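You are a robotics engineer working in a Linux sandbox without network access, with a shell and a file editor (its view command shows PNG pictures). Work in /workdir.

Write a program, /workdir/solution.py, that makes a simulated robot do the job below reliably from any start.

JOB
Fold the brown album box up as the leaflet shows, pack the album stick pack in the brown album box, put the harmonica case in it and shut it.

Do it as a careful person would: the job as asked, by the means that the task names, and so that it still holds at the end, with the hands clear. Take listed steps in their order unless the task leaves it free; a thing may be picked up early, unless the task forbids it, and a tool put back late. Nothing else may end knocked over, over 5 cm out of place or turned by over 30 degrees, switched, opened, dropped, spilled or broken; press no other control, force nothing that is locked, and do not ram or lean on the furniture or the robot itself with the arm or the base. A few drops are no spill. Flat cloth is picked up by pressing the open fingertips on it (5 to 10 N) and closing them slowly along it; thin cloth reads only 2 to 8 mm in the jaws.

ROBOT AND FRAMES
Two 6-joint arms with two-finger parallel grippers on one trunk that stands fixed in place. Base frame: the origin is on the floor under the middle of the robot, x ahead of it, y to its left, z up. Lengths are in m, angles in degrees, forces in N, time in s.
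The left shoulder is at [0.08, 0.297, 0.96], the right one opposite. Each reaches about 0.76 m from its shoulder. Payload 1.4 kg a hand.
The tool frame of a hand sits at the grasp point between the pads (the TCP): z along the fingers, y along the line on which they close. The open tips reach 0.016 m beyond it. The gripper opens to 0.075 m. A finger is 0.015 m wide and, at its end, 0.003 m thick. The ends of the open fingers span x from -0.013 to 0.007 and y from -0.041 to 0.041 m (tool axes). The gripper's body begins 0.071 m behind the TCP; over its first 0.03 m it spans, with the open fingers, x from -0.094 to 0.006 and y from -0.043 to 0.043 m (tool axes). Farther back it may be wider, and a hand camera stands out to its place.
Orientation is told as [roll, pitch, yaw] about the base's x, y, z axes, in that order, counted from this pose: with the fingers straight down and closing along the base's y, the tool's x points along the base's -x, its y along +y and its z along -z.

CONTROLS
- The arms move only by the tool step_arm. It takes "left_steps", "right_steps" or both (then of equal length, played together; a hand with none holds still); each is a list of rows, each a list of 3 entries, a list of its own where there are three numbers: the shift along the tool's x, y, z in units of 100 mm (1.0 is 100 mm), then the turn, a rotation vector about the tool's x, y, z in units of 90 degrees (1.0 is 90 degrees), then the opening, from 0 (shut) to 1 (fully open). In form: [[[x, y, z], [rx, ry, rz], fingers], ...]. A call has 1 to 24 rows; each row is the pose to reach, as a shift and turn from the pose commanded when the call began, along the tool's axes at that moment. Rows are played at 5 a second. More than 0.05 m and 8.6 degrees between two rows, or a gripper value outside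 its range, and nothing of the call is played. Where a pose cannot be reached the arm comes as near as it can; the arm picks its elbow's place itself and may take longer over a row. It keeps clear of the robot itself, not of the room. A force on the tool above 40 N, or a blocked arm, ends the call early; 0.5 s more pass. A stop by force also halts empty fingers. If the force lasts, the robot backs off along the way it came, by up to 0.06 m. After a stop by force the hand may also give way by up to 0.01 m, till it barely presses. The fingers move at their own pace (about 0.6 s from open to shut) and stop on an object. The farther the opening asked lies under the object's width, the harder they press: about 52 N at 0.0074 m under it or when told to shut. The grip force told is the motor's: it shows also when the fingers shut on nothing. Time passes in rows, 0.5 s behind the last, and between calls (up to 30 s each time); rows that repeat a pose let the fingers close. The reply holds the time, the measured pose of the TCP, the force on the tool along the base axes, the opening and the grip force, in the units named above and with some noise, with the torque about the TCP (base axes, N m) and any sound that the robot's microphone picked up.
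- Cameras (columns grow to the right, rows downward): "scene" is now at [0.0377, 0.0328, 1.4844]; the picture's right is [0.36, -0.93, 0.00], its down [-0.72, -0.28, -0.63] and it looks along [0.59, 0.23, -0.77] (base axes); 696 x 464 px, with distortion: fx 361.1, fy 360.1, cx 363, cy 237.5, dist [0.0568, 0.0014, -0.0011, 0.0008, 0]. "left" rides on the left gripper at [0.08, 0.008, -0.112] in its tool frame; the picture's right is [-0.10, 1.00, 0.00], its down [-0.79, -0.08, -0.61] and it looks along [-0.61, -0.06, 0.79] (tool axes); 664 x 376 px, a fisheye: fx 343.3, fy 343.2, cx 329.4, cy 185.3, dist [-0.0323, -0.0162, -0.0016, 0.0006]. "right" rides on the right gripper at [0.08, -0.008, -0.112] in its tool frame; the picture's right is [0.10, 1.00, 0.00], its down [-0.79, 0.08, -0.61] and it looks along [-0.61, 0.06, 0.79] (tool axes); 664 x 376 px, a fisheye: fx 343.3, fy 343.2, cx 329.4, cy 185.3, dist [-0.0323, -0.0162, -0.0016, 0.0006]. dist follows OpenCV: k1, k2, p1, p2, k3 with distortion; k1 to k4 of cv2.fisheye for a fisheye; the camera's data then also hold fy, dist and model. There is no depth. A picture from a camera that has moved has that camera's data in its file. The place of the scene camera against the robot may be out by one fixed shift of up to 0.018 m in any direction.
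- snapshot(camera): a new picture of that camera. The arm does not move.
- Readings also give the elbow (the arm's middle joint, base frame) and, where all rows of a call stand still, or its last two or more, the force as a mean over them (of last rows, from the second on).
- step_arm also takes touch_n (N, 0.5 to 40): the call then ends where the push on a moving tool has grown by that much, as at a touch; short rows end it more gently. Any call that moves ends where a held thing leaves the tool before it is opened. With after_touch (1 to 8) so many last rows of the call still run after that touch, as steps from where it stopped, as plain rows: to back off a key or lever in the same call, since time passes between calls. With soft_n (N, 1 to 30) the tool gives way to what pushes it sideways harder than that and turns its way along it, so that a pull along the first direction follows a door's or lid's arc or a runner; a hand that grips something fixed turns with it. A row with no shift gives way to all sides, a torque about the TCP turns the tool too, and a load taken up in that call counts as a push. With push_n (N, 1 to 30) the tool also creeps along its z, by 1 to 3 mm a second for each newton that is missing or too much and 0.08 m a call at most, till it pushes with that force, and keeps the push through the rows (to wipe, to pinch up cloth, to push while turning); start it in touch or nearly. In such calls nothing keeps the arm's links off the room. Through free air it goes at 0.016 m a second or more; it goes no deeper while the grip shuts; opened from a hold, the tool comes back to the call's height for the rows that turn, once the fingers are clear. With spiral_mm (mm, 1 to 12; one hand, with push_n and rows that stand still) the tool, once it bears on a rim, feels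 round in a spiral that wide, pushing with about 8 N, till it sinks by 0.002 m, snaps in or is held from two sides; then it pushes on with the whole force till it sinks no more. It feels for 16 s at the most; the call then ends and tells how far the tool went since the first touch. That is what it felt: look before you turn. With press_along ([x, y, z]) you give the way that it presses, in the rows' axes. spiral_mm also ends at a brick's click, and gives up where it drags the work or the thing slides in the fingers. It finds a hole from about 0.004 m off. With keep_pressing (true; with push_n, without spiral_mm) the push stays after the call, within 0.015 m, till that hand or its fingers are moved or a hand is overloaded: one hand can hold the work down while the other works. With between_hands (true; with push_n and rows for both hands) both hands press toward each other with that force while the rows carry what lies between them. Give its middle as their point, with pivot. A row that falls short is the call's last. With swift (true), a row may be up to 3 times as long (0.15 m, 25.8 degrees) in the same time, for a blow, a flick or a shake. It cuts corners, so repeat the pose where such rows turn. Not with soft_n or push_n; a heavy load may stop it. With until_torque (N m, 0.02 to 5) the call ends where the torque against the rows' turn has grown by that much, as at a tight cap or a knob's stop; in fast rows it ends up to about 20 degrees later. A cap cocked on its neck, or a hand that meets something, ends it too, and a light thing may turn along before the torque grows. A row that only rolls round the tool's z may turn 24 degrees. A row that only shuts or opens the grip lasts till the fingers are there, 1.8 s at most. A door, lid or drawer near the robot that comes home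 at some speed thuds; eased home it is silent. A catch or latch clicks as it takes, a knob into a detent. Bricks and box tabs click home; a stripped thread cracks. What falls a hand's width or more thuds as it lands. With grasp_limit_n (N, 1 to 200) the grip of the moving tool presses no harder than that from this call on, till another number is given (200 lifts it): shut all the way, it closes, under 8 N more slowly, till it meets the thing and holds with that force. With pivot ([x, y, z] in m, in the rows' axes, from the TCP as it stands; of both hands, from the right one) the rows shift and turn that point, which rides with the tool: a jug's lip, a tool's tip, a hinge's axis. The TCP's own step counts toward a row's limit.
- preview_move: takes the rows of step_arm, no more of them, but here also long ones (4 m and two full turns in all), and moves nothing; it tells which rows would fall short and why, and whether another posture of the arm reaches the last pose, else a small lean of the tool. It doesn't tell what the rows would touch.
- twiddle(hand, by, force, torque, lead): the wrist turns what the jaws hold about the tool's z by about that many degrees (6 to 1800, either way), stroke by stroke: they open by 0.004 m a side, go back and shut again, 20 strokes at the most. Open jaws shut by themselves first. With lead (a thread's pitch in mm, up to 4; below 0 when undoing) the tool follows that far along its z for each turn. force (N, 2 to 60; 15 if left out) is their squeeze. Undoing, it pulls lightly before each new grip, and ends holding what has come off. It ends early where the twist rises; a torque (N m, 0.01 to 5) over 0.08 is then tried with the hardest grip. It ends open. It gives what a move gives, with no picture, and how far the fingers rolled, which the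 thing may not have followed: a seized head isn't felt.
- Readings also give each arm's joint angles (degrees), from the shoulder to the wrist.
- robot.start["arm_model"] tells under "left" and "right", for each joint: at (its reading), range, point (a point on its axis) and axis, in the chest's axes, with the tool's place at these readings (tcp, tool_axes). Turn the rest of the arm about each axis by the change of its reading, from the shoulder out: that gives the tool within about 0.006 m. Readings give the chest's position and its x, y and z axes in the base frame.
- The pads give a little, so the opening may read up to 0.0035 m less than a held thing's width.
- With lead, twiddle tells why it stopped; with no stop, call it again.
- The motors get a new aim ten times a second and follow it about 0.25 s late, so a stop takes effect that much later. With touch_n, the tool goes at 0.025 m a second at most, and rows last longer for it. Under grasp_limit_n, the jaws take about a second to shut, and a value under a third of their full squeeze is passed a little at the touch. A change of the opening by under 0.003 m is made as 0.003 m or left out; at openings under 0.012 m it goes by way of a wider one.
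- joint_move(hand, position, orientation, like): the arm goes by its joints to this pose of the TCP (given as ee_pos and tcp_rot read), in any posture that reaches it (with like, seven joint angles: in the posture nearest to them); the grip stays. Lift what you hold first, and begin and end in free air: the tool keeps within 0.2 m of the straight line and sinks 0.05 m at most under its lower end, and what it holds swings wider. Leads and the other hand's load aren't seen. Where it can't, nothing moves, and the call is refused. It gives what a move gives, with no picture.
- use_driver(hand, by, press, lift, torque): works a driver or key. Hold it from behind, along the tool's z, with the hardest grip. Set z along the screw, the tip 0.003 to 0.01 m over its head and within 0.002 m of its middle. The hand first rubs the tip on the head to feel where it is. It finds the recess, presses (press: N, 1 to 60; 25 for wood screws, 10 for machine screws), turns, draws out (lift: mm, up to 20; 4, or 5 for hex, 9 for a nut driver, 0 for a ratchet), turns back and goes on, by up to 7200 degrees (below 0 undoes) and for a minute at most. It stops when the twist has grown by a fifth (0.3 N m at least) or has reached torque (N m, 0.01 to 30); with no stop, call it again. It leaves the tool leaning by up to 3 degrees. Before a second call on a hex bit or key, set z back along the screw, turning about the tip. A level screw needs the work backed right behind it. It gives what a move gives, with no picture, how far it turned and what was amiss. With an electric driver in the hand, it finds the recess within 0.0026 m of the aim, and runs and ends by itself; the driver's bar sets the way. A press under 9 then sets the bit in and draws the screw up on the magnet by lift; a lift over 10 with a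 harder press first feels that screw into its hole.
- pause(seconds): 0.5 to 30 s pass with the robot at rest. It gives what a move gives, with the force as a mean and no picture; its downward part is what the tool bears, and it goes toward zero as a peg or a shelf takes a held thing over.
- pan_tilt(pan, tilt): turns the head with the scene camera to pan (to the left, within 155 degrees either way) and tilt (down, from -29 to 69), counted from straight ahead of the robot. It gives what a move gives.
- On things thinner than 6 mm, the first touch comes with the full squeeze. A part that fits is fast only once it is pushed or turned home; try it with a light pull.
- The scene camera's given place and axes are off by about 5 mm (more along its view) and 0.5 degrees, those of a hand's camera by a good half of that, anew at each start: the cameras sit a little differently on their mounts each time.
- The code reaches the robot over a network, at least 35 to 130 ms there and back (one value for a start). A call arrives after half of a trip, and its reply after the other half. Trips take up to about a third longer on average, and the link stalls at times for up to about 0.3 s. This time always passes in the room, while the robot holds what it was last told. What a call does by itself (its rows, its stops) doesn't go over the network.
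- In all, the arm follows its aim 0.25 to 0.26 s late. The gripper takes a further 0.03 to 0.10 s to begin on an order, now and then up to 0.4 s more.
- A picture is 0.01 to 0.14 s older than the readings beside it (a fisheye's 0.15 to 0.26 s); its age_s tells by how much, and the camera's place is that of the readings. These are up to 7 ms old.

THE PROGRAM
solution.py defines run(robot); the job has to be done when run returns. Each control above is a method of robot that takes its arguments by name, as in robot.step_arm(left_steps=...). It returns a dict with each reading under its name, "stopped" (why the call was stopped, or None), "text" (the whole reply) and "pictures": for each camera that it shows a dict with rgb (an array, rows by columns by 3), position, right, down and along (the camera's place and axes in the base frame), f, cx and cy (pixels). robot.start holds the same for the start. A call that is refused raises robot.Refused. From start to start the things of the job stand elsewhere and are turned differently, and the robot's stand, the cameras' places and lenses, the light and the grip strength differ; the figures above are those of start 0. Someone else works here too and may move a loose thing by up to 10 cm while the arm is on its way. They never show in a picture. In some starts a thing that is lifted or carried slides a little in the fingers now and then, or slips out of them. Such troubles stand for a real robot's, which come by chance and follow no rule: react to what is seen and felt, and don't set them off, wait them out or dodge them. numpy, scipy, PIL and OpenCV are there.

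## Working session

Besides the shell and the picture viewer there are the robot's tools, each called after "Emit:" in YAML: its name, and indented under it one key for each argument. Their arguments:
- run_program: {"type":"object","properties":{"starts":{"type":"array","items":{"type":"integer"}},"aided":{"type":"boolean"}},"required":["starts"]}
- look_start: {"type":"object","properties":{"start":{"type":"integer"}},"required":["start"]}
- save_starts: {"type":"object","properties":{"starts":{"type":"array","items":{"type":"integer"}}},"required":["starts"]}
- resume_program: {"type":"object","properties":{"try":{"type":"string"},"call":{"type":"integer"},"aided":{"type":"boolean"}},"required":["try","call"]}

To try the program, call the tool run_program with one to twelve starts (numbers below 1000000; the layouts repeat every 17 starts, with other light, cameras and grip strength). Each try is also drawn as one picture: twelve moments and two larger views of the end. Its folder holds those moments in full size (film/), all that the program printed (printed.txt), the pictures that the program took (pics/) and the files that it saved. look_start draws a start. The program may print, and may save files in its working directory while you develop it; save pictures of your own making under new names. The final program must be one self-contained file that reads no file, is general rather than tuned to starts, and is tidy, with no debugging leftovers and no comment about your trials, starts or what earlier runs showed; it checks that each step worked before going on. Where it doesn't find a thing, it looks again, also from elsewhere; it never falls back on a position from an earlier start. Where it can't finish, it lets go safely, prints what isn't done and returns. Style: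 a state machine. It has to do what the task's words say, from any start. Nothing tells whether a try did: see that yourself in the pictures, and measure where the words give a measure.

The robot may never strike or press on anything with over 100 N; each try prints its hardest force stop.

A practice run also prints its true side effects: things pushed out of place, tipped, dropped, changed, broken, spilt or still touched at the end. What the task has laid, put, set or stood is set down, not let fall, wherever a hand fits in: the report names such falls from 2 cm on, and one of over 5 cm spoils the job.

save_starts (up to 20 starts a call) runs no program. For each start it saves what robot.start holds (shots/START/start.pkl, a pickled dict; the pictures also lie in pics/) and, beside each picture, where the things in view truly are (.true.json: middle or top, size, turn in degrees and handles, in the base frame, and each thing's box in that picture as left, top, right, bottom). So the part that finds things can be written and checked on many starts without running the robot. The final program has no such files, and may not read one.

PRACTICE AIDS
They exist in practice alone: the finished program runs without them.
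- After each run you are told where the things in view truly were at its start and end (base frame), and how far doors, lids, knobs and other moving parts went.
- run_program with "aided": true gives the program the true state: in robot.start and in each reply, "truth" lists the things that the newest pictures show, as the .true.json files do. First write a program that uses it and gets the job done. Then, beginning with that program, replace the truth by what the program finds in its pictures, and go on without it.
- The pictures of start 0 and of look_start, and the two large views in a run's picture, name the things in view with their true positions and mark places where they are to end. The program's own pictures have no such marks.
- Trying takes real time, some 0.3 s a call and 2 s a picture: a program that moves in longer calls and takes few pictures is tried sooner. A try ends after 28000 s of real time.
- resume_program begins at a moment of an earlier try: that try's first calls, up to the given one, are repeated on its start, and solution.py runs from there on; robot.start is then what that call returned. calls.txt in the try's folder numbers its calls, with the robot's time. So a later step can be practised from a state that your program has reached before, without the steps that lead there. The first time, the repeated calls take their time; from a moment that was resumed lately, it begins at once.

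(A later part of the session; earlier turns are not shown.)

Emit:
resume_program:
  try: "078_start40"
  call: 341
  aided: true

```text
start 40: the program ran to its end; ended at 823 s after 51 calls; force stops 0; side effects: merch box front is still touched; merch box inner is still touched; merch box right side is still touched; picture: runs/085_start40/film.png
truly, at the start (base frame, m): brown album box middle [0.461, 0.149, 0.741], turned -7.0 degrees; album stick pack middle [0.399, -0.164, 0.749], turned -86.0 degrees; brown album box inside top [0.461, 0.151, 0.743], turned -7.0 degrees; harmonica case middle [0.554, -0.102, 0.751], turned -162.0 degrees; brown album box left side middle [0.341, 0.164, 0.741], turned to 0.0 degrees (shut 90.0, open 0.0); brown album box left back ear middle [0.353, 0.269, 0.741], turned to 0.0 degrees (shut 90.0, open 0.0); brown album box left front ear middle [0.328, 0.057, 0.741], turned to -0.0 degrees (shut 90.0, open 0.0); brown album box back wall middle [0.474, 0.255, 0.741], turned to -0.0 degrees (shut 90.0, open 0.0); brown album box front wall middle [0.448, 0.044, 0.741], turned to -0.0 degrees (shut 90.0, open 0.0); brown album box wall top middle [0.445, 0.016, 0.741], turned to -0.0 degrees (shut 90.0, open 0.0); brown album box left lid wing middle [0.376, 0.371, 0.741], turned to 0.0 degrees (shut 90.0, open 0.0); brown album box inner wall middle [0.441, -0.011, 0.741], turned to 0.0 degrees (shut 90.0, open 0.0); brown album box lid middle [0.486, 0.355, 0.741], turned to 0.0 degrees (shut 90.0, open 0.0); brown album box right side middle [0.581, 0.135, 0.741], turned to 0.0 degrees (shut 90.0, open 0.0); brown album box right back ear middle [0.594, 0.24, 0.741], turned to 0.0 degrees (shut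 90.0, open 0.0); brown album box right front ear middle [0.568, 0.028, 0.741], turned to -0.0 degrees (shut 90.0, open 0.0)
truly, at the end (base frame, m): brown album box middle [0.418, 0.185, 0.741], turned 25.0 degrees; album stick pack middle [0.399, -0.164, 0.749], turned -86.0 degrees; brown album box inside top [0.418, 0.186, 0.743], turned 25.0 degrees; harmonica case middle [0.554, -0.102, 0.751], turned -162.0 degrees; brown album box left front ear middle [0.389, 0.085, 0.767], turned to 89.6 degrees (shut 90.0, open 0.0); brown album box right front ear middle [0.513, 0.142, 0.767], turned to 89.6 degrees (shut 90.0, open 0.0); brown album box front wall middle [0.452, 0.111, 0.766], turned to 90.0 degrees (shut 90.0, open 0.0); brown album box inner wall middle [0.45, 0.116, 0.768], turned to 103.3 degrees (shut 90.0, open 0.0); brown album box right side middle [0.507, 0.225, 0.766], turned to 88.6 degrees (shut 90.0, open 0.0); brown album box wall top middle [0.451, 0.114, 0.791], turned to 77.2 degrees (shut 90.0, open 0.0); brown album box left side middle [0.33, 0.144, 0.766], turned to 88.7 degrees (shut 90.0, open 0.0); brown album box right back ear middle [0.449, 0.284, 0.767], turned to 91.0 degrees (shut 90.0, open 0.0); brown album box back wall middle [0.374, 0.281, 0.745], turned to 7.6 degrees (shut 90.0, open 0.0); brown album box left back ear middle [0.323, 0.226, 0.767], turned to 91.6 degrees (shut 90.0, open 0.0); brown album box right lid wing middle [0.432, 0.421, 0.757], turned to 1.4 degrees (shut 90.0, open 0.0); brown album box lid middle [0.333, 0.372, 0.757], turned to -1.1 degrees (shut 90.0, open 0.0)
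truly, parts that move: brown album box left side turns from 90 (shut) to 0 (open) degrees: 0 at the start, 0 to 90 on the way, 88.7 at the end; brown album box left back ear turns from 90 (shut) to 0 (open) degrees: 0 at the start, 0 to 91.7 on the way, 91.6 at the end; brown album box left front ear turns from 90 (shut) to 0 (open) degrees: -0 at the start, -0 to 99 on the way, 89.6 at the end; brown album box back wall turns from 90 (shut) to 0 (open) degrees: -0 at the start, -0.1 to 25.5 on the way, 7.6 at the end; brown album box front wall turns from 90 (shut) to 0 (open) degrees: -0 at the start, -0 to 91.3 on the way, 90 at the end; brown album box wall top turns from 90 (shut) to 0 (open) degrees: -0 at the start, -0 to 95.3 on the way, 77.2 at the end; brown album box left lid wing turns from 90 (shut) to 0 (open) degrees: 0 at the start, 0 to 0.2 on the way, 0.2 at the end; brown album box inner wall turns from 90 (shut) to 0 (open) degrees: 0 at the start, 0 to 109.7 on the way, 103.3 at the end
```

```bash
cd /workdir/dev; awk '/^37[5-9]/,0' ../runs/085_start40/log.txt | cut -c1-330
```

```text
375 roll_down R B(-38,15) A(-5,13) th-3 w33 feL=92 feR=90 sL=90 top=93
TEXT [470.4 249.4 743.1] [486.3 262.8 780.7] [-1.8, 3.0, 13.4] None
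376 roll_down R B(-32,1) A(-4,1) th-0 w29 g4 inner=63 top=95
TEXT [470.4 249.4 743.1] [486.4 262.8 780.7] [-1.6, 1.9, 14.0] None
377 roll_down R B(-32,1) A(-5,1) th-0 w28 g8
TEXT [470.4 249.4 743.1] [486.4 265.2 784. ] [-0.5, 0.5, 0.8] stopped in row 4 (right hand): the held thing left the tool; the commanded pose is now the measured one
378 clamp R B(-21,2) A(-3,1) th-1 w17 g4 feL=90 inner=96 top=75 STOP left-tool
TEXT [486.4 265.2 784. ] [486.4 263.2 780.2] [-1.4, 3.0, 16.1] None
379 clamp L (101,53,26) w2 g52 R B(-23,2) A(-5,1) th-2 w17 g4
TEXT [470.4 249.4 743.1] [486.3 263.3 780.2] [-0.9, 2.3, 16.0] None
380 clamp R B(-11,2) A(-3,1) th-1 w9 g52 inner=110 top=70
TEXT [470.4 249.4 743.1] [486.3 266.7 774.1] [2.6, -0.9, -0.7] None
381 leave L (100,53,17) w28
TEXT [489.3 270.9 786.8] [485.4 267.9 832.5] [-0.4, -0.3, -0.9] None
382 leave L (100,54,75) w28
TEXT [489.  271.3 847.1] [511.6 151.3 851.2] [-3.1, 1.1, -0.6] None
383 travel L w0 g37
TEXT [507.5 149.6 849.9] [510.5 150.3 815.1] [1.1, 0.4, 1.0] None
384 front L (71,-77,58) w0 g38
TEXT [508.3 152.4 807. ] [494.  170.  764.7] [1.5, 0.1, 6.0] None
385 lock L (64,-51,10) w0 g38
TEXT [488.  172.3 748.6] [493.  170.3 762.8] [-0.9, 0.9, 3.9] None
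386 lock R B(-6,2) A(5,2) th0 w11 inner=104 top=75
TEXT [488.  172.3 748.6] [493.  170.3 762.7] [-0.7, 1.5, 4.0] None
387 lock R B(-7,2) A(7,2) th1 w14
TEXT [488.  172.3 748.6] [492.9 170.4 762.5] [0.2, 0.8, 2.7] None
388 lock R B(-4,2) A(4,2) th0 w8 g52
TEXT [488.  172.3 748.6] [492.7 171.6 760.3] [0.1, 0.3, 9.0] None
389 lock L (63,-50,6) w0 g38
TEXT [479.  180.4 730.8] [491.2 171.7 759.1] [-1.3, 0.0, 7.7] None
390 lock R B(-5,2) A(5,2) th-0 w10 g3 top=77
TEXT [479.  180.4 730.8] [491.1 171.8 758.8] [0.0, 0.0, 8.1] None
391 lock R B(-7,1) A(6,1) th0 w13 inner=102
TEXT [479.  180.4 730.8] [491.  172.1 758.2] [-1.3, 0.5, 9.1] None
392 lock R B(-2,3) A(6,3) th0 w8 g52
EXIT
```

```bash
cd /workdir/dev; cat > ../solution.py <<'E'
def run(robot):
    t = robot.start['text']
    open('log.txt','w').write('\n'.join(l for l in t.split('\n') if not l.startswith(('right_','chest','head'))) + '\n' + str(robot.start['stopped']) + '\n')
    r = robot.step_arm(left_steps=[[[0,0,0],[0,0,0],0]]*2)
    open('log.txt','a').write('\n'.join(l for l in r['text'].split('\n') if not l.startswith(('right_','chest','head'))))
E
```

```text
(no output)
```

Emit:
resume_program:
  try: "083_start40"
  call: 385

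```text
start 40: the program ran to its end; ended at 811 s after 1 calls; force stops 0; side effects: merch box is still touched; merch box front is still touched; merch box roll is still touched; merch box inner is still touched; picture: runs/086_start40/film.png
truly, at the start (base frame, m): brown album box middle [0.461, 0.149, 0.741], turned -7.0 degrees; album stick pack middle [0.399, -0.164, 0.749], turned -86.0 degrees; brown album box inside top [0.461, 0.151, 0.743], turned -7.0 degrees; harmonica case middle [0.554, -0.102, 0.751], turned -162.0 degrees; brown album box left side middle [0.341, 0.164, 0.741], turned to 0.0 degrees (shut 90.0, open 0.0); brown album box left back ear middle [0.353, 0.269, 0.741], turned to 0.0 degrees (shut 90.0, open 0.0); brown album box left front ear middle [0.328, 0.057, 0.741], turned to -0.0 degrees (shut 90.0, open 0.0); brown album box back wall middle [0.474, 0.255, 0.741], turned to -0.0 degrees (shut 90.0, open 0.0); brown album box front wall middle [0.448, 0.044, 0.741], turned to -0.0 degrees (shut 90.0, open 0.0); brown album box wall top middle [0.445, 0.016, 0.741], turned to -0.0 degrees (shut 90.0, open 0.0); brown album box left lid wing middle [0.376, 0.371, 0.741], turned to 0.0 degrees (shut 90.0, open 0.0); brown album box inner wall middle [0.441, -0.011, 0.741], turned to 0.0 degrees (shut 90.0, open 0.0); brown album box lid middle [0.486, 0.355, 0.741], turned to 0.0 degrees (shut 90.0, open 0.0); brown album box right side middle [0.581, 0.135, 0.741], turned to 0.0 degrees (shut 90.0, open 0.0); brown album box right back ear middle [0.594, 0.24, 0.741], turned to 0.0 degrees (shut 90.0, open 0.0); brown album box right front ear middle [0.568, 0.028, 0.741], turned to -0.0 degrees (shut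 90.0, open 0.0)
truly, at the end (base frame, m): brown album box middle [0.417, 0.186, 0.742], turned 25.0 degrees; album stick pack middle [0.399, -0.164, 0.749], turned -86.0 degrees; brown album box inside top [0.417, 0.187, 0.743], turned 25.0 degrees; harmonica case middle [0.554, -0.102, 0.751], turned -162.0 degrees; brown album box left front ear middle [0.388, 0.086, 0.767], turned to 89.6 degrees (shut 90.0, open 0.0); brown album box right front ear middle [0.511, 0.142, 0.766], turned to 89.6 degrees (shut 90.0, open 0.0); brown album box front wall middle [0.451, 0.111, 0.766], turned to 89.9 degrees (shut 90.0, open 0.0); brown album box inner wall middle [0.449, 0.117, 0.768], turned to 108.5 degrees (shut 90.0, open 0.0); brown album box wall top middle [0.45, 0.114, 0.792], turned to 71.7 degrees (shut 90.0, open 0.0); brown album box right side middle [0.505, 0.226, 0.766], turned to 89.5 degrees (shut 90.0, open 0.0); brown album box left side middle [0.329, 0.145, 0.766], turned to 88.4 degrees (shut 90.0, open 0.0); brown album box right back ear middle [0.448, 0.285, 0.767], turned to 91.0 degrees (shut 90.0, open 0.0); brown album box left back ear middle [0.322, 0.227, 0.767], turned to 91.6 degrees (shut 90.0, open 0.0); brown album box back wall middle [0.373, 0.282, 0.746], turned to 8.0 degrees (shut 90.0, open 0.0); album box leaflet middle [0.775, 0.225, 0.873], turned -90.0 degrees; brown album box right lid wing middle [0.431, 0.422, 0.76], turned to 1.4 degrees (shut 90.0, open 0.0)
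truly, parts that move: brown album box left side turns from 90 (shut) to 0 (open) degrees: 0 at the start, 0 to 90.1 on the way, 88.4 at the end; brown album box left back ear turns from 90 (shut) to 0 (open) degrees: 0 at the start, 0 to 91.7 on the way, 91.6 at the end; brown album box left front ear turns from 90 (shut) to 0 (open) degrees: -0 at the start, -0 to 98.9 on the way, 89.6 at the end; brown album box back wall turns from 90 (shut) to 0 (open) degrees: -0 at the start, -0.1 to 25.6 on the way, 8 at the end; brown album box front wall turns from 90 (shut) to 0 (open) degrees: -0 at the start, -0 to 91.3 on the way, 89.9 at the end; brown album box wall top turns from 90 (shut) to 0 (open) degrees: -0 at the start, -0 to 95.2 on the way, 71.7 at the end; brown album box left lid wing turns from 90 (shut) to 0 (open) degrees: 0 at the start, 0 to 0.2 on the way, 0.2 at the end; brown album box inner wall turns from 90 (shut) to 0 (open) degrees: 0 at the start, 0 to 109.3 on the way, 108.5 at the end
```

```bash
cd /workdir/dev; cat ../runs/086_start40/log.txt | cut -c1-300
```

```text
time: 810.4
left_ee_pos: [0.5108, 0.1528, 0.8045]
left_tcp_rot: [-13.7, -16.5, -41.9]
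left_contact_force: [-1.1, -0.5, 17.5]
left_mean force: [-1.27, 0.5, 16.26]
left_wrist_torque: [-0.15, 0.02, 0.03]
left_gripper_width: 0.0
left_grip_force: 38.2
left_joint angles: [13.7, 54.5, 0.0, 64.9, 52.6, 70.1, -28.9]
left_elbow: [0.288, 0.2439, 1.1131]
left joints allow a turn about the tool's z of: [60.0, -150.0]
stops so far: 1, the hardest at 40 N
None
time: 811.3
left_ee_pos: [0.5107, 0.1527, 0.8045]
left_tcp_rot: [-13.7, -16.5, -41.9]
left_contact_force: [-1.0, -0.2, 17.3]
left_mean force: [-1.36, 0.25, 16.85]
left_wrist_torque: [-0.15, -0.03, 0.01]
left_gripper_width: 0.0
left_grip_force: 38.7
left_joint angles: [13.7, 54.5, 0.0, 64.9, 52.6, 70.1, -28.8]
left_elbow: [0.288, 0.2439, 1.1131]
left joints allow a turn about the tool's z of: [60.0, -150.0]
stops so far: 1, the hardest at 40 N
```

Emit:
resume_program:
  try: "083_start40"
  call: 386

```text
start 40: the program ran to its end; ended at 813 s after 1 calls; force stops 0; side effects: merch box is still touched; merch box front is still touched; merch box inner is still touched; picture: runs/087_start40/film.png
truly, at the start (base frame, m): brown album box middle [0.461, 0.149, 0.741], turned -7.0 degrees; album stick pack middle [0.399, -0.164, 0.749], turned -86.0 degrees; brown album box inside top [0.461, 0.151, 0.743], turned -7.0 degrees; harmonica case middle [0.554, -0.102, 0.751], turned -162.0 degrees; brown album box left side middle [0.341, 0.164, 0.741], turned to 0.0 degrees (shut 90.0, open 0.0); brown album box left back ear middle [0.353, 0.269, 0.741], turned to 0.0 degrees (shut 90.0, open 0.0); brown album box left front ear middle [0.328, 0.057, 0.741], turned to -0.0 degrees (shut 90.0, open 0.0); brown album box back wall middle [0.474, 0.255, 0.741], turned to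 -0.0 degrees (shut 90.0, open 0.0); brown album box front wall middle [0.448, 0.044, 0.741], turned to -0.0 degrees (shut 90.0, open 0.0); brown album box wall top middle [0.445, 0.016, 0.741], turned to -0.0 degrees (shut 90.0, open 0.0); brown album box left lid wing middle [0.376, 0.371, 0.741], turned to 0.0 degrees (shut 90.0, open 0.0); brown album box inner wall middle [0.441, -0.011, 0.741], turned to 0.0 degrees (shut 90.0, open 0.0); brown album box lid middle [0.486, 0.355, 0.741], turned to 0.0 degrees (shut 90.0, open 0.0); brown album box right side middle [0.581, 0.135, 0.741], turned to 0.0 degrees (shut 90.0, open 0.0); brown album box right back ear middle [0.594, 0.24, 0.741], turned to 0.0 degrees (shut 90.0, open 0.0); brown album box right front ear middle [0.568, 0.028, 0.741], turned to -0.0 degrees (shut 90.0, open 0.0)
truly, at the end (base frame, m): brown album box middle [0.418, 0.185, 0.742], turned 24.0 degrees; brown album box inside top [0.417, 0.187, 0.743], turned 24.0 degrees; harmonica case middle [0.554, -0.102, 0.751], turned -162.0 degrees; brown album box left front ear middle [0.389, 0.086, 0.767], turned to 89.6 degrees (shut 90.0, open 0.0); brown album box right front ear middle [0.512, 0.142, 0.767], turned to 89.6 degrees (shut 90.0, open 0.0); brown album box front wall middle [0.452, 0.111, 0.766], turned to 90.0 degrees (shut 90.0, open 0.0); brown album box inner wall middle [0.449, 0.117, 0.767], turned to 94.3 degrees (shut 90.0, open 0.0); brown album box wall top middle [0.45, 0.114, 0.791], turned to 86.3 degrees (shut 90.0, open 0.0); brown album box right side middle [0.506, 0.225, 0.766], turned to 89.0 degrees (shut 90.0, open 0.0); brown album box left side middle [0.33, 0.145, 0.766], turned to 89.1 degrees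 (shut 90.0, open 0.0); brown album box right back ear middle [0.449, 0.285, 0.766], turned to 90.9 degrees (shut 90.0, open 0.0); brown album box left back ear middle [0.323, 0.227, 0.766], turned to 91.6 degrees (shut 90.0, open 0.0); brown album box back wall middle [0.374, 0.282, 0.745], turned to 7.5 degrees (shut 90.0, open 0.0); brown album box right lid wing middle [0.432, 0.422, 0.757], turned to 1.4 degrees (shut 90.0, open 0.0); brown album box lid middle [0.333, 0.373, 0.756], turned to -1.2 degrees (shut 90.0, open 0.0); album box leaflet middle [0.775, 0.225, 0.873], turned -90.0 degrees
truly, parts that move: brown album box left side turns from 90 (shut) to 0 (open) degrees: 0 at the start, 0 to 89.1 on the way, 89.1 at the end; brown album box left back ear turns from 90 (shut) to 0 (open) degrees: 0 at the start, 0 to 91.6 on the way, 91.6 at the end; brown album box left front ear turns from 90 (shut) to 0 (open) degrees: -0 at the start, -0 to 89.6 on the way, 89.6 at the end; brown album box back wall turns from 90 (shut) to 0 (open) degrees: -0 at the start, -0 to 8 on the way, 7.5 at the end; brown album box front wall turns from 90 (shut) to 0 (open) degrees: -0 at the start, -0 to 90 on the way, 90 at the end; brown album box wall top turns from 90 (shut) to 0 (open) degrees: -0 at the start, -0 to 86.3 on the way, 86.3 at the end; brown album box left lid wing turns from 90 (shut) to 0 (open) degrees: 0 at the start, 0 to 0 on the way, 0 at the end; brown album box inner wall turns from 90 (shut) to 0 (open) degrees: 0 at the start, 0 to 108.6 on the way, 94.3 at the end
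```

```bash
cd /workdir/dev; cat ../runs/087_start40/log.txt | cut -c1-300; sed -n 376,392p ../runs/083_start40/calls.txt
```

```text
time: 811.9
left_ee_pos: [0.5068, 0.1601, 0.7868]
left_tcp_rot: [-12.7, -14.0, -42.1]
left_contact_force: [0.1, 0.2, 4.4]
left_mean force: [-1.24, 0.79, 14.1]
left_wrist_torque: [-0.1, 0.05, 0.07]
left_gripper_width: 0.0
left_grip_force: 38.2
left_joint angles: [13.7, 56.3, 0.0, 65.5, 52.0, 72.2, -29.0]
left_elbow: [0.293, 0.2429, 1.1061]
right joints allow a turn about the tool's z of: [90.0, -140.0]
heard: click, click
stops so far: 1, the hardest at 40 N
None
time: 813.4
left_ee_pos: [0.4974, 0.1646, 0.7742]
left_tcp_rot: [-13.5, -11.4, -41.6]
left_contact_force: [0.1, -0.1, -0.1]
left_mean force: [0.15, 0.34, -0.41]
left_wrist_torque: [0.01, 0.05, -0.04]
left_gripper_width: 0.0
left_grip_force: 0.2
left_joint angles: [13.6, 57.7, 0.0, 65.9, 52.8, 72.8, -28.9]
left_elbow: [0.296, 0.2432, 1.101]
left joints allow a turn about the tool's z of: [90.0, -150.0]
stops so far: 1, the hardest at 40 N
376 796.3 s step_arm
377 797.3 s step_arm
378 798.8 s step_arm
379 799.6 s step_arm
380 801.5 s step_arm
381 803.6 s step_arm
382 805.0 s step_arm
383 807.0 s step_arm
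384 808.2 s step_arm
385 810.4 s step_arm
386 811.9 s step_arm
387 815.0 s step_arm
388 816.4 s step_arm
389 818.1 s step_arm
390 822.3 s step_arm
391 823.3 s step_arm
392 823.5 s snapshot
```

```bash
cd /workdir/dev; awk '/pry/,/== tuck 0/' ../runs/081_start38/log.txt | cut -c1-150 | head -12; awk '/== check 0/,/== tuck 0/' ../runs/082_start30/log.txt | grep -v "travel\|let_go\|hold_down\|pan_tilt" | cut -c1-150
```

```text
502 pry L B(235,1) A(235,1) th-51 w0 g39
503 pry L B(226,3) A(226,3) th-51 w0 g39
504 pry L B(224,-2) A(224,-2) th-50 w0 g40
505 pry L B(205,-2) A(205,-2) th-50 w0 g40 flap=56
506 pry L B(205,-2) A(205,-2) th-47 w0 g39 flap=59
507 lift L B(73,164) A(73,164) th-51 w0 g40 back=38 flap=53 lid=39 box(482,-76,29)
508 lift L B(61,67) A(61,67) th-50 w0 g39 back=35 lid=35
509 sweep L B(45,3) A(45,3) th-50 w0 g40 back=30 inner=93 lid=32 box(480,-77,30)
510 sweep L B(30,26) A(30,26) th-53 w0 g39 back=47 lid=23
511 sweep L B(31,26) A(31,26) th-52 w0 g40
512 sweep L B(26,30) A(26,30) th-50 w0 g40 back=55 lid=18
513 sweep L B(17,34) A(17,34) th-49 w0 g40 back=68
== check 0 call 593 t=1247 back=18 beL=88 beR=91 flap=54 front=89 feL=90 feR=90 inner=94 sL=90 sR=89 top=86 wL=102 wR=102
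597 GUESS s ok 0.92 back=16/18 lid=1/-1 flap=54/54 [503.3   4.4  22. ]
== lid 1 call 597 t=1260 
ROOM [('l', 1, 0), ('r', -1, 20)] '21') [503.3   4.4  22. ]
599 LOOK r ok 0.83 dbox[-15.7  -4.4  -0. ] beL=78/88 lid=2/-1
601 LOOK l ok 0.61 dbox[-14.7  -4.9  -0. ] beL=77/88 back=14/18 lid=3/-1
607 lift L B(192,18) A(192,18) th-50 w0 g44
608 lift L B(73,166) A(73,166) th-50 w0 g44 back=61 lid=9
609 lift L B(56,86) A(56,86) th-51 w0 g44 back=54 box(531,6,21)
610 sweep L B(46,8) A(46,8) th-50 w0 g44 back=35 inner=89 lid=2 top=90 box(536,-33,19)
SETBACK ['wrapped', 'lid']
== check 1 call 617 t=1319 
621 GUESS s ok 0.88 back=17/19 lid=3/-1 flap=50/54 [523.  -40.1  15.4]
== lid 2 call 621 t=1332 
PLACE [523.  -40.1  15.4] -> [540.   0.  20.] 4 18 cpu 0
623 LOOK r ok 0.78 dbox[-16.   -6.1  -0.4] beL=77/88 flap=51/54 top=85/90 inner=94/89
624 take R (-101,-21,26) w31
625 take R (-101,-21,26) w2 g60 box(537,-36,16)
626 slide_box R (-71,7,27) w2 g60 box(555,5,20)
627 leave R (-71,7,27) w28
628 leave R (-70,8,85) w28
630 LOOK r ok 0.74 dbox[-16.4  -4.1  -0.1] beL=76/88 flap=51/54 top=85/90 inner=94/89
ROOM [('l', 1, -20), ('r', -1, 25)] '20') [538.6   0.5  19.8]
632 LOOK r ok 0.79 dbox[-15.3  -4.6   0.1] beL=76/88 top=85/90 inner=94/89
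634 LOOK l FAIL 0.60 dbox[-15.3  -4.6   0.1] beL=76/88 top=85/90 inner=94/89
636 LOOK l ok 0.70 dbox[-15.5  -4.4   0.1] beL=76/88 top=85/90 inner=94/89
642 lift L B(191,20) A(191,20) th-50 w0 g46
643 lift L B(73,166) A(73,166) th-50 w0 g46 back=62 lid=8
644 lift L B(58,72) A(58,72) th-50 w0 g46 back=54 lid=6
645 sweep L B(45,8) A(45,8) th-50 w0 g47 back=46 lid=4
646 sweep L B(24,32) A(24,32) th-52 w0 g46 back=54 box(555,5,20,t2)
647 sweep L B(25,35) A(25,35) th-53 w0 g46
648 sweep L B(23,35) A(23,35) th-52 w0 g46 back=56
649 sweep L B(20,34) A(20,34) th-51 w0 g46 back=61
650 sweep L B(14,33) A(14,33) th-49 w0 g46 back=70 lid=1 box(555,4,20)
651 sweep L B(-0,47) A(-0,47) th-45 w0 g46 back=63 inner=86 top=94 box(557,-11,22,t5)
SETBACK ['wrapped', 'lid']
== check 2 call 658 t=1418 
662 GUESS s ok 0.81 back=23/25 lid=4/-0 flap=48/53 [558.6 -53.8  22.2]
== lid 3 call 662 t=1431 
PLACE [558.6 -53.8  22.2] -> [540.   0.  20.] 4 18 cpu 0
664 LOOK r ok 0.72 dbox[-16.7  -6.4  -0.4] beL=76/89 flap=48/53 top=85/94 inner=94/86
665 take R (-101,-20,28) w32
666 take R (-99,-20,28) w2 g60 box(575,-48,22)
667 slide_box R (-98,40,28) w2 g60 box(556,4,20)
668 leave R (-97,40,27) w28
669 leave R (-96,44,84) w28
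671 LOOK r ok 0.69 dbox[-16.3  -5.2  -0.4] beL=76/89 flap=48/53 top=85/94 inner=94/86
ROOM [('l', 1, -20), ('r', -1, 25)] '20') [539.3  -1.6  19.9]
673 LOOK r ok 0.82 dbox[-15.4  -5.3  -0.2] beL=76/89 flap=49/53 top=85/94 inner=94/86
675 LOOK l FAIL 0.57 dbox[-15.4  -5.3  -0.2] beL=76/89 flap=49/53 top=85/94 inner=94/86
677 LOOK l ok 0.74 dbox[-16.2  -4.   -0. ] beL=76/89 top=85/94 inner=94/86
683 lift L B(185,42) A(185,42) th-50 w0 g46
684 lift L B(72,168) A(72,168) th-50 w0 g46 back=63 lid=6
685 lift L B(57,71) A(57,71) th-50 w0 g46 back=56
686 sweep L B(44,10) A(44,10) th-50 w0 g46 back=48 lid=3
687 sweep L B(24,34) A(24,34) th-52 w0 g46 back=58
688 sweep L B(26,36) A(26,36) th-52 w0 g46
689 sweep L B(22,36) A(22,36) th-52 w0 g46 back=60
690 sweep L B(17,36) A(17,36) th-51 w0 g46 back=68 lid=1
691 sweep L B(9,35) A(9,35) th-50 w0 g46 back=78
692 sweep L B(7,46) A(7,46) th-44 w0 g46 box(556,3,20,t3)
693 sweep L B(-17,115) A(-17,115) th-45 w0 g46 back=35 box(564,-27,21,t38)
SETBACK ['wrapped', 'lid']
== check 3 call 700 t=1527 
704 GUESS s ok 0.79 back=26/28 lid=3/-0 flap=49/53 [558.4 -57.1  19.9]
== lid 4 call 704 t=1540 
PLACE [558.4 -57.1  19.9] -> [540.   0.  20.] 4 18 cpu 0
706 LOOK r ok 0.73 dbox[-17.6  -4.4  -0.4] beL=76/89 flap=50/53 top=85/94 inner=94/85
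707 take R (-100,-19,28) w33
708 take R (-100,-19,26) w2 g61 box(573,-52,20)
709 slide_box R (-99,39,26) w2 g60 box(553,2,20)
710 leave R (-99,39,26) w28
711 leave R (-95,38,84) w28
713 LOOK r ok 0.72 dbox[-15.9  -5.2  -0.4] beL=76/89 flap=50/53 top=85/94 inner=94/85
ROOM [('l', 1, -20), ('r', -1, 25)] '20') [537.5  -2.8  19.9]
715 LOOK r ok 0.81 dbox[-15.2  -5.6  -0.3] beL=76/89 flap=50/53 top=85/94 inner=94/85
717 LOOK l ok 0.60 dbox[-15.4  -5.2  -0.2] beL=76/89 top=85/94 inner=94/85
723 lift L B(181,53) A(181,53) th-50 w0 g35
724 lift L B(72,168) A(72,168) th-50 w0 g34 back=65 lid=5
725 lift L B(58,74) A(58,74) th-50 w0 g34 back=57
726 sweep L B(42,13) A(42,13) th-50 w0 g35 back=50 lid=2
727 sweep L B(26,35) A(26,35) th-52 w0 g34 back=60
728 sweep L B(27,35) A(27,35) th-52 w0 g34
729 sweep L B(23,35) A(23,35) th-52 w0 g34 back=64
730 sweep L B(16,37) A(16,37) th-51 w0 g34 back=75
731 sweep L B(6,38) A(6,38) th-51 w0 g34 back=87
732 sweep L B(5,48) A(5,48) th-44 w0 g34 back=90 beL=90
733 sweep L B(-9,112) A(-9,112) th-44 w0 g34 lid=12
734 sweep L B(-27,115) A(-27,115) th-45 w0 g35 lid=25
735 sweep L B(-44,104) A(-44,104) th-46 w0 g35 lid=40
736 sweep L B(-48,96) A(-48,96) th-46 w0 g35 lid=47
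737 sweep L B(-46,95) A(-46,95) th-35 w0 g34
738 sweep L B(-43,90) A(18,47) th-35 w75
739 settle L B(-44,83) A(4,34) th-46 w68 lid=53
740 settle L B(-46,80) A(1,31) th-46 w68 lid=56
741 settle L B(-45,78) A(2,29) th-46 w68
742 settle L B(-44,74) A(4,25) th-45 w68 lid=63
743 lid R (-33,-141,92) w0 g43
== tuck 0 call 743 t=1627 back=90 beL=90 beR=90 flap=48 front=89 feL=90 feR=90 inner=85 lid=63 sL=90 sR=90 top=94 wL=102 wR=102
```

View /workdir/runs/082_start30/film.png

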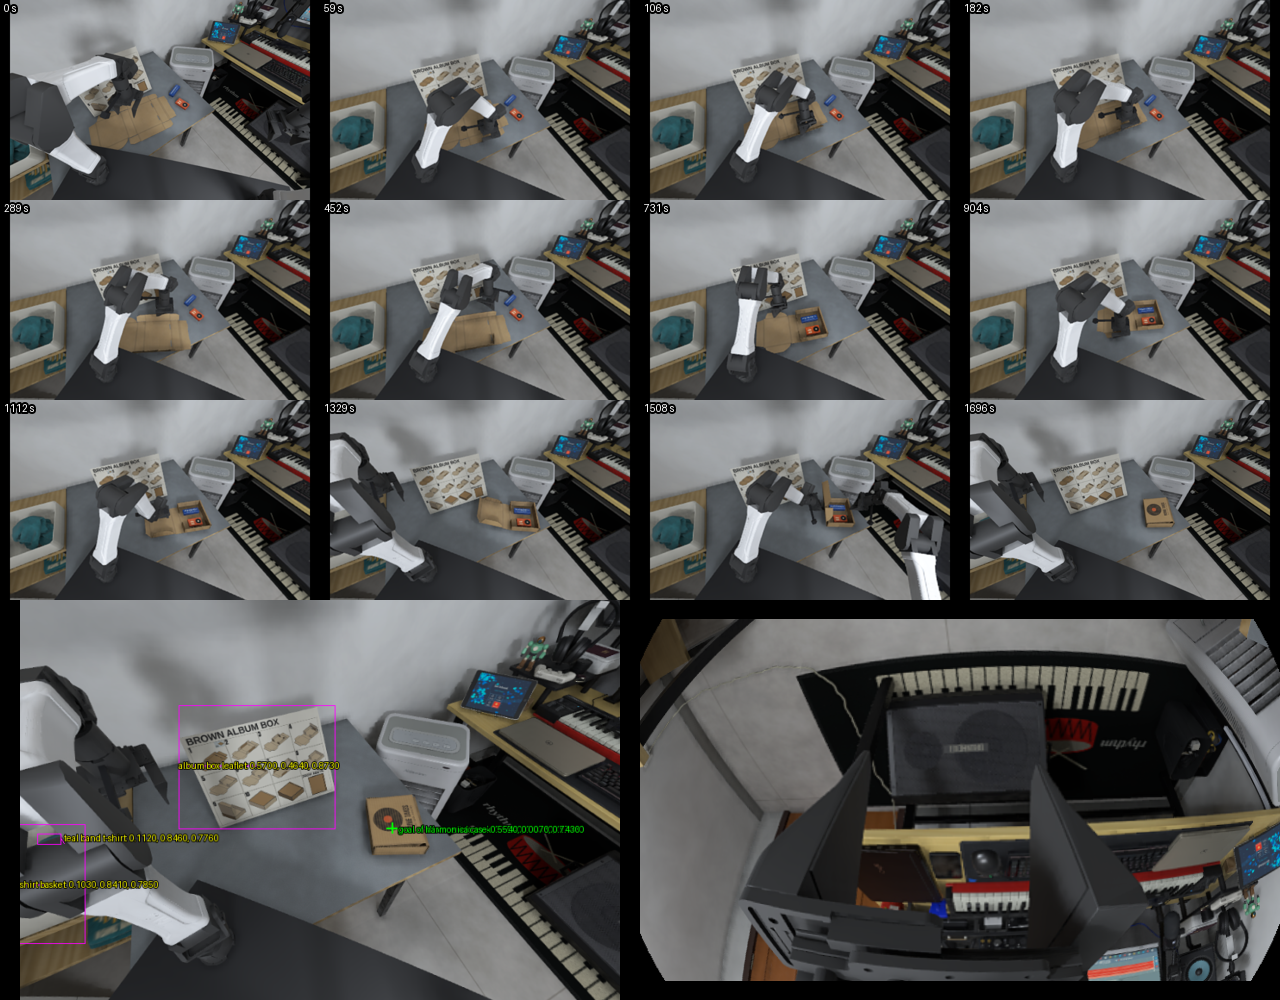

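```bash
cd /workdir/dev; for f in ../runs/07[89]*/log.txt ../runs/08[012]*/log.txt; do echo "$(echo $f | cut -d/ -f3): $(grep -A1 hold_down $f | grep -B1 -v "hold_down\|^--" | grep hold_down | grep -o "B([^)]*)" | tr '\n' ' ')"; done; awk '/^513/,/== tuck 0/' ../runs/081_start38/log.txt | cut -c1-150 | head -8; grep -n "def lift" -A32 src_bak_0720/55_strokes.py | sed -n 1,45p
```

```text
078_start29: B(-8,53) 
078_start30: B(-19,48) B(-19,47) B(-11,51) B(-10,51) 
078_start33: B(-10,51) 
078_start36: B(-11,51) 
078_start37: B(-14,51) B(-9,52) 
078_start38: B(-9,53) B(-10,52) B(-10,51) B(-9,51) 
078_start39: B(-14,50) B(-7,51) 
078_start40: 
078_start41: 
078_start42: B(-10,53) 
078_start43: B(-14,51) 
078_start44: B(-9,52) B(-9,51) 
079_start42: B(-10,53) 
080_start37: B(-12,51) 
081_start38: B(-9,52) 
082_start30: B(-19,46) B(-18,47) B(-14,50) B(-13,50) B(-13,51) 
513 sweep L B(17,34) A(17,34) th-49 w0 g40 back=68
514 sweep L B(3,40) A(3,40) th-49 w0 g39 back=90
515 sweep L B(3,44) A(3,44) th-45 w0 g39
516 sweep L B(-17,112) A(-17,112) th-46 w0 g40 back=86 lid=23
517 sweep L B(-29,114) A(-29,114) th-46 w0 g40 back=89 lid=28
518 sweep L B(-43,104) A(-43,104) th-48 w0 g39 lid=38
519 sweep L B(-45,96) A(-45,96) th-48 w0 g39 lid=44
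520 sweep L B(-44,93) A(-44,93) th-37 w0 g40
264:    def lift(self, arm, slope):
265-        """Gets under the end of the lid, lifts it and slides down to its root; yields whether each move went."""
266-        if slope < 12:
267-            yield arm.glide(self.tip((232, 12), -50))
268-            yield arm.glide(self.tip((228, 3), -50, press=2), self.tip((195, 3), -50, press=1, inward=1.5), speed=0.02)
269-            yield arm.rig.follow({arm: self.tip((192, 12), -50, inward=1.5)}, 0.008, speed=0.03)
270-            arm.lead = np.zeros(3)
271-        else:
272-            yield arm.glide(self.under(240, slope - 10), self.under(190, slope - 10))
273-        yield arm.glide(*[self.under(191, angle, 1.2) for angle in np.linspace(max(slope, 10), 54, 5)], speed=0.06)
274-        yield arm.glide(self.under(62, 25))
275-
276-    def sweep(self, arm, back, lid):
277-        """Stands the back wall up before it bends the lid, as else the wings would run into the ears."""
278-        if back + lid <= 62:
279-            yield from self.lift(arm, back + 0.75 * lid)
280-        lid = max(lid, 8)
281-        for angles in ((30, 45, 60), (75, 90)):
282-            yield arm.glide(*[self.behind(angle, lid, 12, 3.5) for angle in angles], speed=0.04)
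283-        for fold, along, force in ((12, 75, 2), (24, 75, 3.5), (36, 68, 3.5), (46, 62, 3.5)):
284-            if fold > lid:
285-                yield arm.rig.follow({arm: self.behind(90, fold, along, force)}, 0.012)
286-        for gap in (0, WIDE):
287-            yield arm.glide(self.tip((-43, 93), -33, gap, inward=3, press=2), speed=0.04, dwell=gap > 0)
288-
289-    def settle(self, arm):
290-        """Presses the lid down till it is ajar, and stops pushing the box; tells whether it went."""
291-        for total in (143, 147, self.AJAR):
292-            arm.rig.follow({arm: self.astride(total, 2.5)}, 0.012)
293-        out, up = self.measure(arm, -arm.width * 500 - 3)
294-        self.reach, arm.lead = np.clip(-out, 36, 53), arm.lead * EZ
295-        arm.glide(self.astride(self.AJAR))
296-        return -out > 32 and up < self.lid_height(self.AJAR) + 12
```

```bash
cd /workdir/dev; cat > e1.py <<'E'
from ed import *
edit('55_strokes.py',
("""np.linspace(max(slope, 10), 68, 6)], speed=0.06)
        yield arm.glide(self.under(100, 58))""","""np.linspace(max(slope, 10), 69, 6)], speed=0.06)
        yield arm.glide(self.under(95, 69, 1))"""),
("""        root = np.clip(52 - lid, 4, 25)
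        yield arm.glide(self.under(64, root + 2), self.under(45, root), speed=0.05)
        for angle in np.linspace(root + 14, 88, 5):
            yield arm.rig.follow({arm: self.under(45, angle, 4)}, 0.012, speed=0.04)
        arm.lead, lid = np.zeros(3), max(lid, 8)
        yield arm.glide(self.behind(90, lid, 12, 3.5), speed=0.04)
""","""        lid = max(lid, 10)
        for angle, force in ((56, 1), (68, 3), (80, 3.5), (90, 3.5)):     # above the crease, where a fingertip would catch
            yield arm.rig.follow({arm: self.behind(angle, lid, 18, force)}, 0.008, speed=0.04)
        arm.lead = arm.lead * EZ
"""),
("""self.under(193, 68), self.under(50, 28), self.behind(90, 12, 75)""","""self.under(193, 69), self.under(66, 58), self.behind(90, 12, 75)"""),
("""self.pose((-5, 50 + up), 0, -40, 0""","""self.pose((-2.5, 50 + up), 0, -40, 0"""),
("""        self.cost = lean / 15 + abs(heading + 90) / 7 + stoop / 5
""","""        self.point = TIP + EX * (0.005 if stoop else -0.003)
        self.down = frames[0][0] @ (0, -sin(stoop / 2), -1)
        self.cost = lean / 15 + abs(heading + 90) / 7 + stoop / 3
"""),
("""        return Pose(self.at + EZ * up / 1000, self.R, 0, TIP - EX * 0.003, -EZ * press)
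""","""        return Pose(self.at + EZ * up / 1000, self.R, 0, self.point, self.down * press)

    def recover(self, arm):
        \"\"\"Lifts fingertips that have slid off the wall, and aims them more to its other side.\"\"\"
        here = arm.here(self.point)
        if here.at[2] < self.at[2] - 0.014:
            arm.glide(here, here.but(at=(*here.at[:2], self.at[2] + 0.015)))
            self.at = self.at - unit((here.at - self.at) * (1, 1, 0)) * 0.003
            arm.glide(self.pose(8))
"""),
("""            for gap in (10, 13, 0):
                if arm.rig.clicks < 2:
                    arm.glide(self.pinch(gap), dwell=4)
            if arm""","""            for gap in (10, 13, 0):
                if arm.rig.clicks < 2:
                    arm.glide(self.pinch(gap), dwell=4)
            presser.recover(other)
            if arm"""),
("""other.glide(presser.pose(press=1), presser.pose(60))""","""other.glide(presser.pose(3), presser.pose(60))"""))
edit('40_arm.py',
("""        self.stiction += 0.15""","""        if abs(excess).max() > 3 and np.linalg.norm(self.rig.reply[self.hand + "_contact_force"]) < 6:
            self.doubt = 1.0        # the robot has given up some of a push by itself
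        self.stiction += 0.15"""))
s=open('mock.py').read().replace("h+'_grip_force':0}","h+'_grip_force':0,h+'_contact_force':[0,0,0]}"); open('mock.py','w').write(s)
E
python3 e1.py; python3 embed.py 078_38:491 078_38:531 078_38:575 078_37:513 078_39:518 078_44:527 078_30:559 078_41:173 078_40:341 078_42:411 078_29:464 >/dev/null; ./mk.sh st.py; grep -n "def sin\|^sin\|^def cos" -A2 src/10_geom.py
```

```text
44:def sin(a):
45-    return np.sin(a * RAD)
46-
--
48:def cos(a):
49-    return np.cos(a * RAD)
50-
```

Emit:
resume_program:
  try: "078_start30"
  call: 559
  aided: true

```text
start 30: the program ran to its end; ended at 1326 s after 77 calls; force stops 0; side effects: none; picture: runs/088_start30/film.png
truly, at the start (base frame, m): brown album box middle [0.414, 0.234, 0.741], turned 37.0 degrees; album stick pack middle [0.547, 0.004, 0.749], turned 61.0 degrees; brown album box inside top [0.413, 0.235, 0.743], turned 37.0 degrees; harmonica case middle [0.652, 0.072, 0.751], turned -22.0 degrees; brown album box left back ear middle [0.254, 0.244, 0.741], turned to 0.0 degrees (shut 90.0, open 0.0); brown album box back wall middle [0.35, 0.318, 0.741], turned to -0.0 degrees (shut 90.0, open 0.0); brown album box left side middle [0.318, 0.16, 0.741], turned to 0.0 degrees (shut 90.0, open 0.0); brown album box left lid wing middle [0.199, 0.334, 0.741], turned to 0.0 degrees (shut 90.0, open 0.0); brown album box lid middle [0.289, 0.399, 0.741], turned to 0.0 degrees (shut 90.0, open 0.0); brown album box right back ear middle [0.446, 0.391, 0.741], turned to 0.0 degrees (shut 90.0, open 0.0); brown album box left front ear middle [0.383, 0.075, 0.741], turned to -0.0 degrees (shut 90.0, open 0.0); brown album box front wall middle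 [0.479, 0.149, 0.741], turned to -0.0 degrees (shut 90.0, open 0.0); brown album box right side middle [0.511, 0.307, 0.741], turned to 0.0 degrees (shut 90.0, open 0.0); brown album box right lid wing middle [0.375, 0.468, 0.741], turned to 0.0 degrees (shut 90.0, open 0.0); brown album box lid flap middle [0.23, 0.475, 0.741], turned to 0.0 degrees (shut 90.0, open 0.0); brown album box wall top middle [0.496, 0.127, 0.741], turned to -0.0 degrees (shut 90.0, open 0.0)
truly, at the end (base frame, m): brown album box middle [0.514, 0.045, 0.741], turned 27.0 degrees; album stick pack middle [0.478, 0.024, 0.752], turned 116.0 degrees; brown album box inside top [0.513, 0.047, 0.743], turned 27.0 degrees; harmonica case middle [0.552, 0.062, 0.754], turned -64.0 degrees; album box leaflet middle [0.57, 0.464, 0.873], turned -46.0 degrees; teal band t-shirt middle [0.112, 0.846, 0.776], its own corners (two of the hem, then the upper outer ends) [[0.053, 0.899, 0.745], [0.109, 0.853, 0.745], [0.077, 0.741, 0.745], [0.127, 0.939, 0.745]], the middle of its top edge [0.155, 0.77, 0.749], 21% lying open; shirt basket middle [0.103, 0.841, 0.785], turned -135.0 degrees
truly, parts that move: brown album box left back ear turns from 90 (shut) to 0 (open) degrees: 0 at the start, 0 to 90.2 on the way, 89.5 at the end; brown album box back wall turns from 90 (shut) to 0 (open) degrees: -0 at the start, -0 to 90.5 on the way, 87.6 at the end; brown album box left side turns from 90 (shut) to 0 (open) degrees: 0 at the start, 0 to 90.2 on the way, 90.1 at the end; brown album box left lid wing turns from 90 (shut) to 0 (open) degrees: 0 at the start, 0 to 101.9 on the way, 101.6 at the end; brown album box lid turns from 90 (shut) to 0 (open) degrees: 0 at the start, -1.8 to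 94.9 on the way, 94.8 at the end; brown album box right back ear turns from 90 (shut) to 0 (open) degrees: 0 at the start, 0 to 90.6 on the way, 89.4 at the end; brown album box left front ear turns from 90 (shut) to 0 (open) degrees: -0 at the start, -0 to 90.1 on the way, 89.6 at the end; brown album box front wall turns from 90 (shut) to 0 (open) degrees: -0 at the start, -0 to 90.5 on the way, 89.5 at the end
The box is folded, packed and shut.
```

Emit:
resume_program:
  try: "078_start38"
  call: 491
  aided: true

```text
start 38: the program ran to its end; ended at 1199 s after 67 calls; force stops 0; side effects: none; picture: runs/089_start38/film.png
truly, at the start (base frame, m): brown album box middle [0.345, 0.139, 0.741], turned 53.0 degrees; album stick pack middle [0.515, -0.06, 0.749], turned 87.0 degrees; brown album box inside top [0.344, 0.14, 0.743], turned 53.0 degrees; harmonica case middle [0.607, -0.002, 0.751], turned -37.0 degrees; brown album box back wall middle [0.26, 0.204, 0.741], turned to -0.0 degrees (shut 90.0, open 0.0); brown album box right back ear middle [0.334, 0.299, 0.741], turned to 0.0 degrees (shut 90.0, open 0.0); brown album box right side middle [0.418, 0.235, 0.741], turned to 0.0 degrees (shut 90.0, open 0.0); album box leaflet middle [0.495, 0.389, 0.873], turned -45.0 degrees; brown album box lid middle [0.18, 0.265, 0.741], turned to 0.0 degrees (shut 90.0, open 0.0); brown album box right lid wing middle [0.245, 0.355, 0.741], turned to 0.0 degrees (shut 90.0, open 0.0); brown album box left back ear middle [0.187, 0.107, 0.741], turned to 0.0 degrees (shut 90.0, open 0.0); brown album box left side middle [0.271, 0.043, 0.741], turned to 0.0 degrees (shut 90.0, open 0.0); brown album box front wall middle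 [0.429, 0.075, 0.741], turned to -0.0 degrees (shut 90.0, open 0.0); brown album box right front ear middle [0.504, 0.17, 0.741], turned to -0.0 degrees (shut 90.0, open 0.0); brown album box left lid wing middle [0.11, 0.179, 0.741], turned to 0.0 degrees (shut 90.0, open 0.0); brown album box wall top middle [0.451, 0.058, 0.741], turned to -0.0 degrees (shut 90.0, open 0.0)
truly, at the end (base frame, m): brown album box middle [0.477, -0.076, 0.741], turned 28.0 degrees; album stick pack middle [0.438, -0.098, 0.752], turned 119.0 degrees; brown album box inside top [0.477, -0.074, 0.743], turned 28.0 degrees; harmonica case middle [0.508, -0.058, 0.754], turned 118.0 degrees; album box leaflet middle [0.495, 0.389, 0.873], turned -45.0 degrees; teal band t-shirt middle [0.041, 0.775, 0.776], its own corners (two of the hem, then the upper outer ends) [[-0.018, 0.828, 0.745], [0.039, 0.783, 0.745], [0.006, 0.671, 0.745], [0.057, 0.868, 0.745]], the middle of its top edge [0.084, 0.699, 0.749], 21% lying open; shirt basket middle [0.032, 0.771, 0.785], turned -135.0 degrees
truly, parts that move: brown album box back wall turns from 90 (shut) to 0 (open) degrees: -0 at the start, -0.1 to 90.5 on the way, 87.6 at the end; brown album box right back ear turns from 90 (shut) to 0 (open) degrees: 0 at the start, 0 to 90.1 on the way, 89.4 at the end; brown album box right side turns from 90 (shut) to 0 (open) degrees: 0 at the start, 0 to 89.7 on the way, 89.7 at the end; brown album box lid turns from 90 (shut) to 0 (open) degrees: 0 at the start, 0 to 94.9 on the way, 94.9 at the end; brown album box right lid wing turns from 90 (shut) to 0 (open) degrees: 0 at the start, 0 to 92 on the way, 91.7 at the end; brown album box left back ear turns from 90 (shut) to 0 (open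) degrees: 0 at the start, 0 to 90.1 on the way, 89.4 at the end; brown album box left side turns from 90 (shut) to 0 (open) degrees: 0 at the start, 0 to 90 on the way, 89.9 at the end; brown album box front wall turns from 90 (shut) to 0 (open) degrees: -0 at the start, -0 to 90.5 on the way, 89.4 at the end
The box is folded, packed and shut.
```

Emit:
resume_program:
  try: "078_start40"
  call: 341
  aided: true

```text
start 40: the program ran to its end; ended at 1381 s after 349 calls; force stops 1, the hardest at 40 N; side effects: none; picture: runs/090_start40/film.png
truly, at the start (base frame, m): brown album box middle [0.461, 0.149, 0.741], turned -7.0 degrees; album stick pack middle [0.399, -0.164, 0.749], turned -86.0 degrees; brown album box inside top [0.461, 0.151, 0.743], turned -7.0 degrees; harmonica case middle [0.554, -0.102, 0.751], turned -162.0 degrees; brown album box left side middle [0.341, 0.164, 0.741], turned to 0.0 degrees (shut 90.0, open 0.0); brown album box left back ear middle [0.353, 0.269, 0.741], turned to 0.0 degrees (shut 90.0, open 0.0); brown album box left front ear middle [0.328, 0.057, 0.741], turned to -0.0 degrees (shut 90.0, open 0.0); brown album box back wall middle [0.474, 0.255, 0.741], turned to -0.0 degrees (shut 90.0, open 0.0); brown album box front wall middle [0.448, 0.044, 0.741], turned to -0.0 degrees (shut 90.0, open 0.0); brown album box wall top middle [0.445, 0.016, 0.741], turned to -0.0 degrees (shut 90.0, open 0.0); brown album box left lid wing middle [0.376, 0.371, 0.741], turned to 0.0 degrees (shut 90.0, open 0.0); brown album box inner wall middle [0.441, -0.011, 0.741], turned to 0.0 degrees (shut 90.0, open 0.0); brown album box lid middle [0.486, 0.355, 0.741], turned to 0.0 degrees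 (shut 90.0, open 0.0); brown album box right side middle [0.581, 0.135, 0.741], turned to 0.0 degrees (shut 90.0, open 0.0); brown album box right back ear middle [0.594, 0.24, 0.741], turned to 0.0 degrees (shut 90.0, open 0.0); brown album box right front ear middle [0.568, 0.028, 0.741], turned to -0.0 degrees (shut 90.0, open 0.0)
truly, at the end (base frame, m): brown album box middle [0.463, -0.031, 0.741], turned 25.0 degrees; album stick pack middle [0.423, -0.041, 0.752], turned -64.0 degrees; brown album box inside top [0.462, -0.03, 0.743], turned 25.0 degrees; harmonica case middle [0.494, -0.01, 0.754], turned -63.0 degrees
truly, parts that move: brown album box left side turns from 90 (shut) to 0 (open) degrees: 0 at the start, 0 to 90.2 on the way, 89.7 at the end; brown album box left back ear turns from 90 (shut) to 0 (open) degrees: 0 at the start, 0 to 91.7 on the way, 89.4 at the end; brown album box left front ear turns from 90 (shut) to 0 (open) degrees: -0 at the start, -0 to 99.1 on the way, 89.6 at the end; brown album box back wall turns from 90 (shut) to 0 (open) degrees: -0 at the start, -0.1 to 90.6 on the way, 87.6 at the end; brown album box front wall turns from 90 (shut) to 0 (open) degrees: -0 at the start, -0 to 91.4 on the way, 89.5 at the end; brown album box wall top turns from 90 (shut) to 0 (open) degrees: -0 at the start, -0 to 90.8 on the way, 83.1 at the end; brown album box left lid wing turns from 90 (shut) to 0 (open) degrees: 0 at the start, 0 to 159.3 on the way, 93.4 at the end; brown album box inner wall turns from 90 (shut) to 0 (open) degrees: 0 at the start, 0 to 109.4 on the way, 96 at the end
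The box is folded, packed and shut.
```

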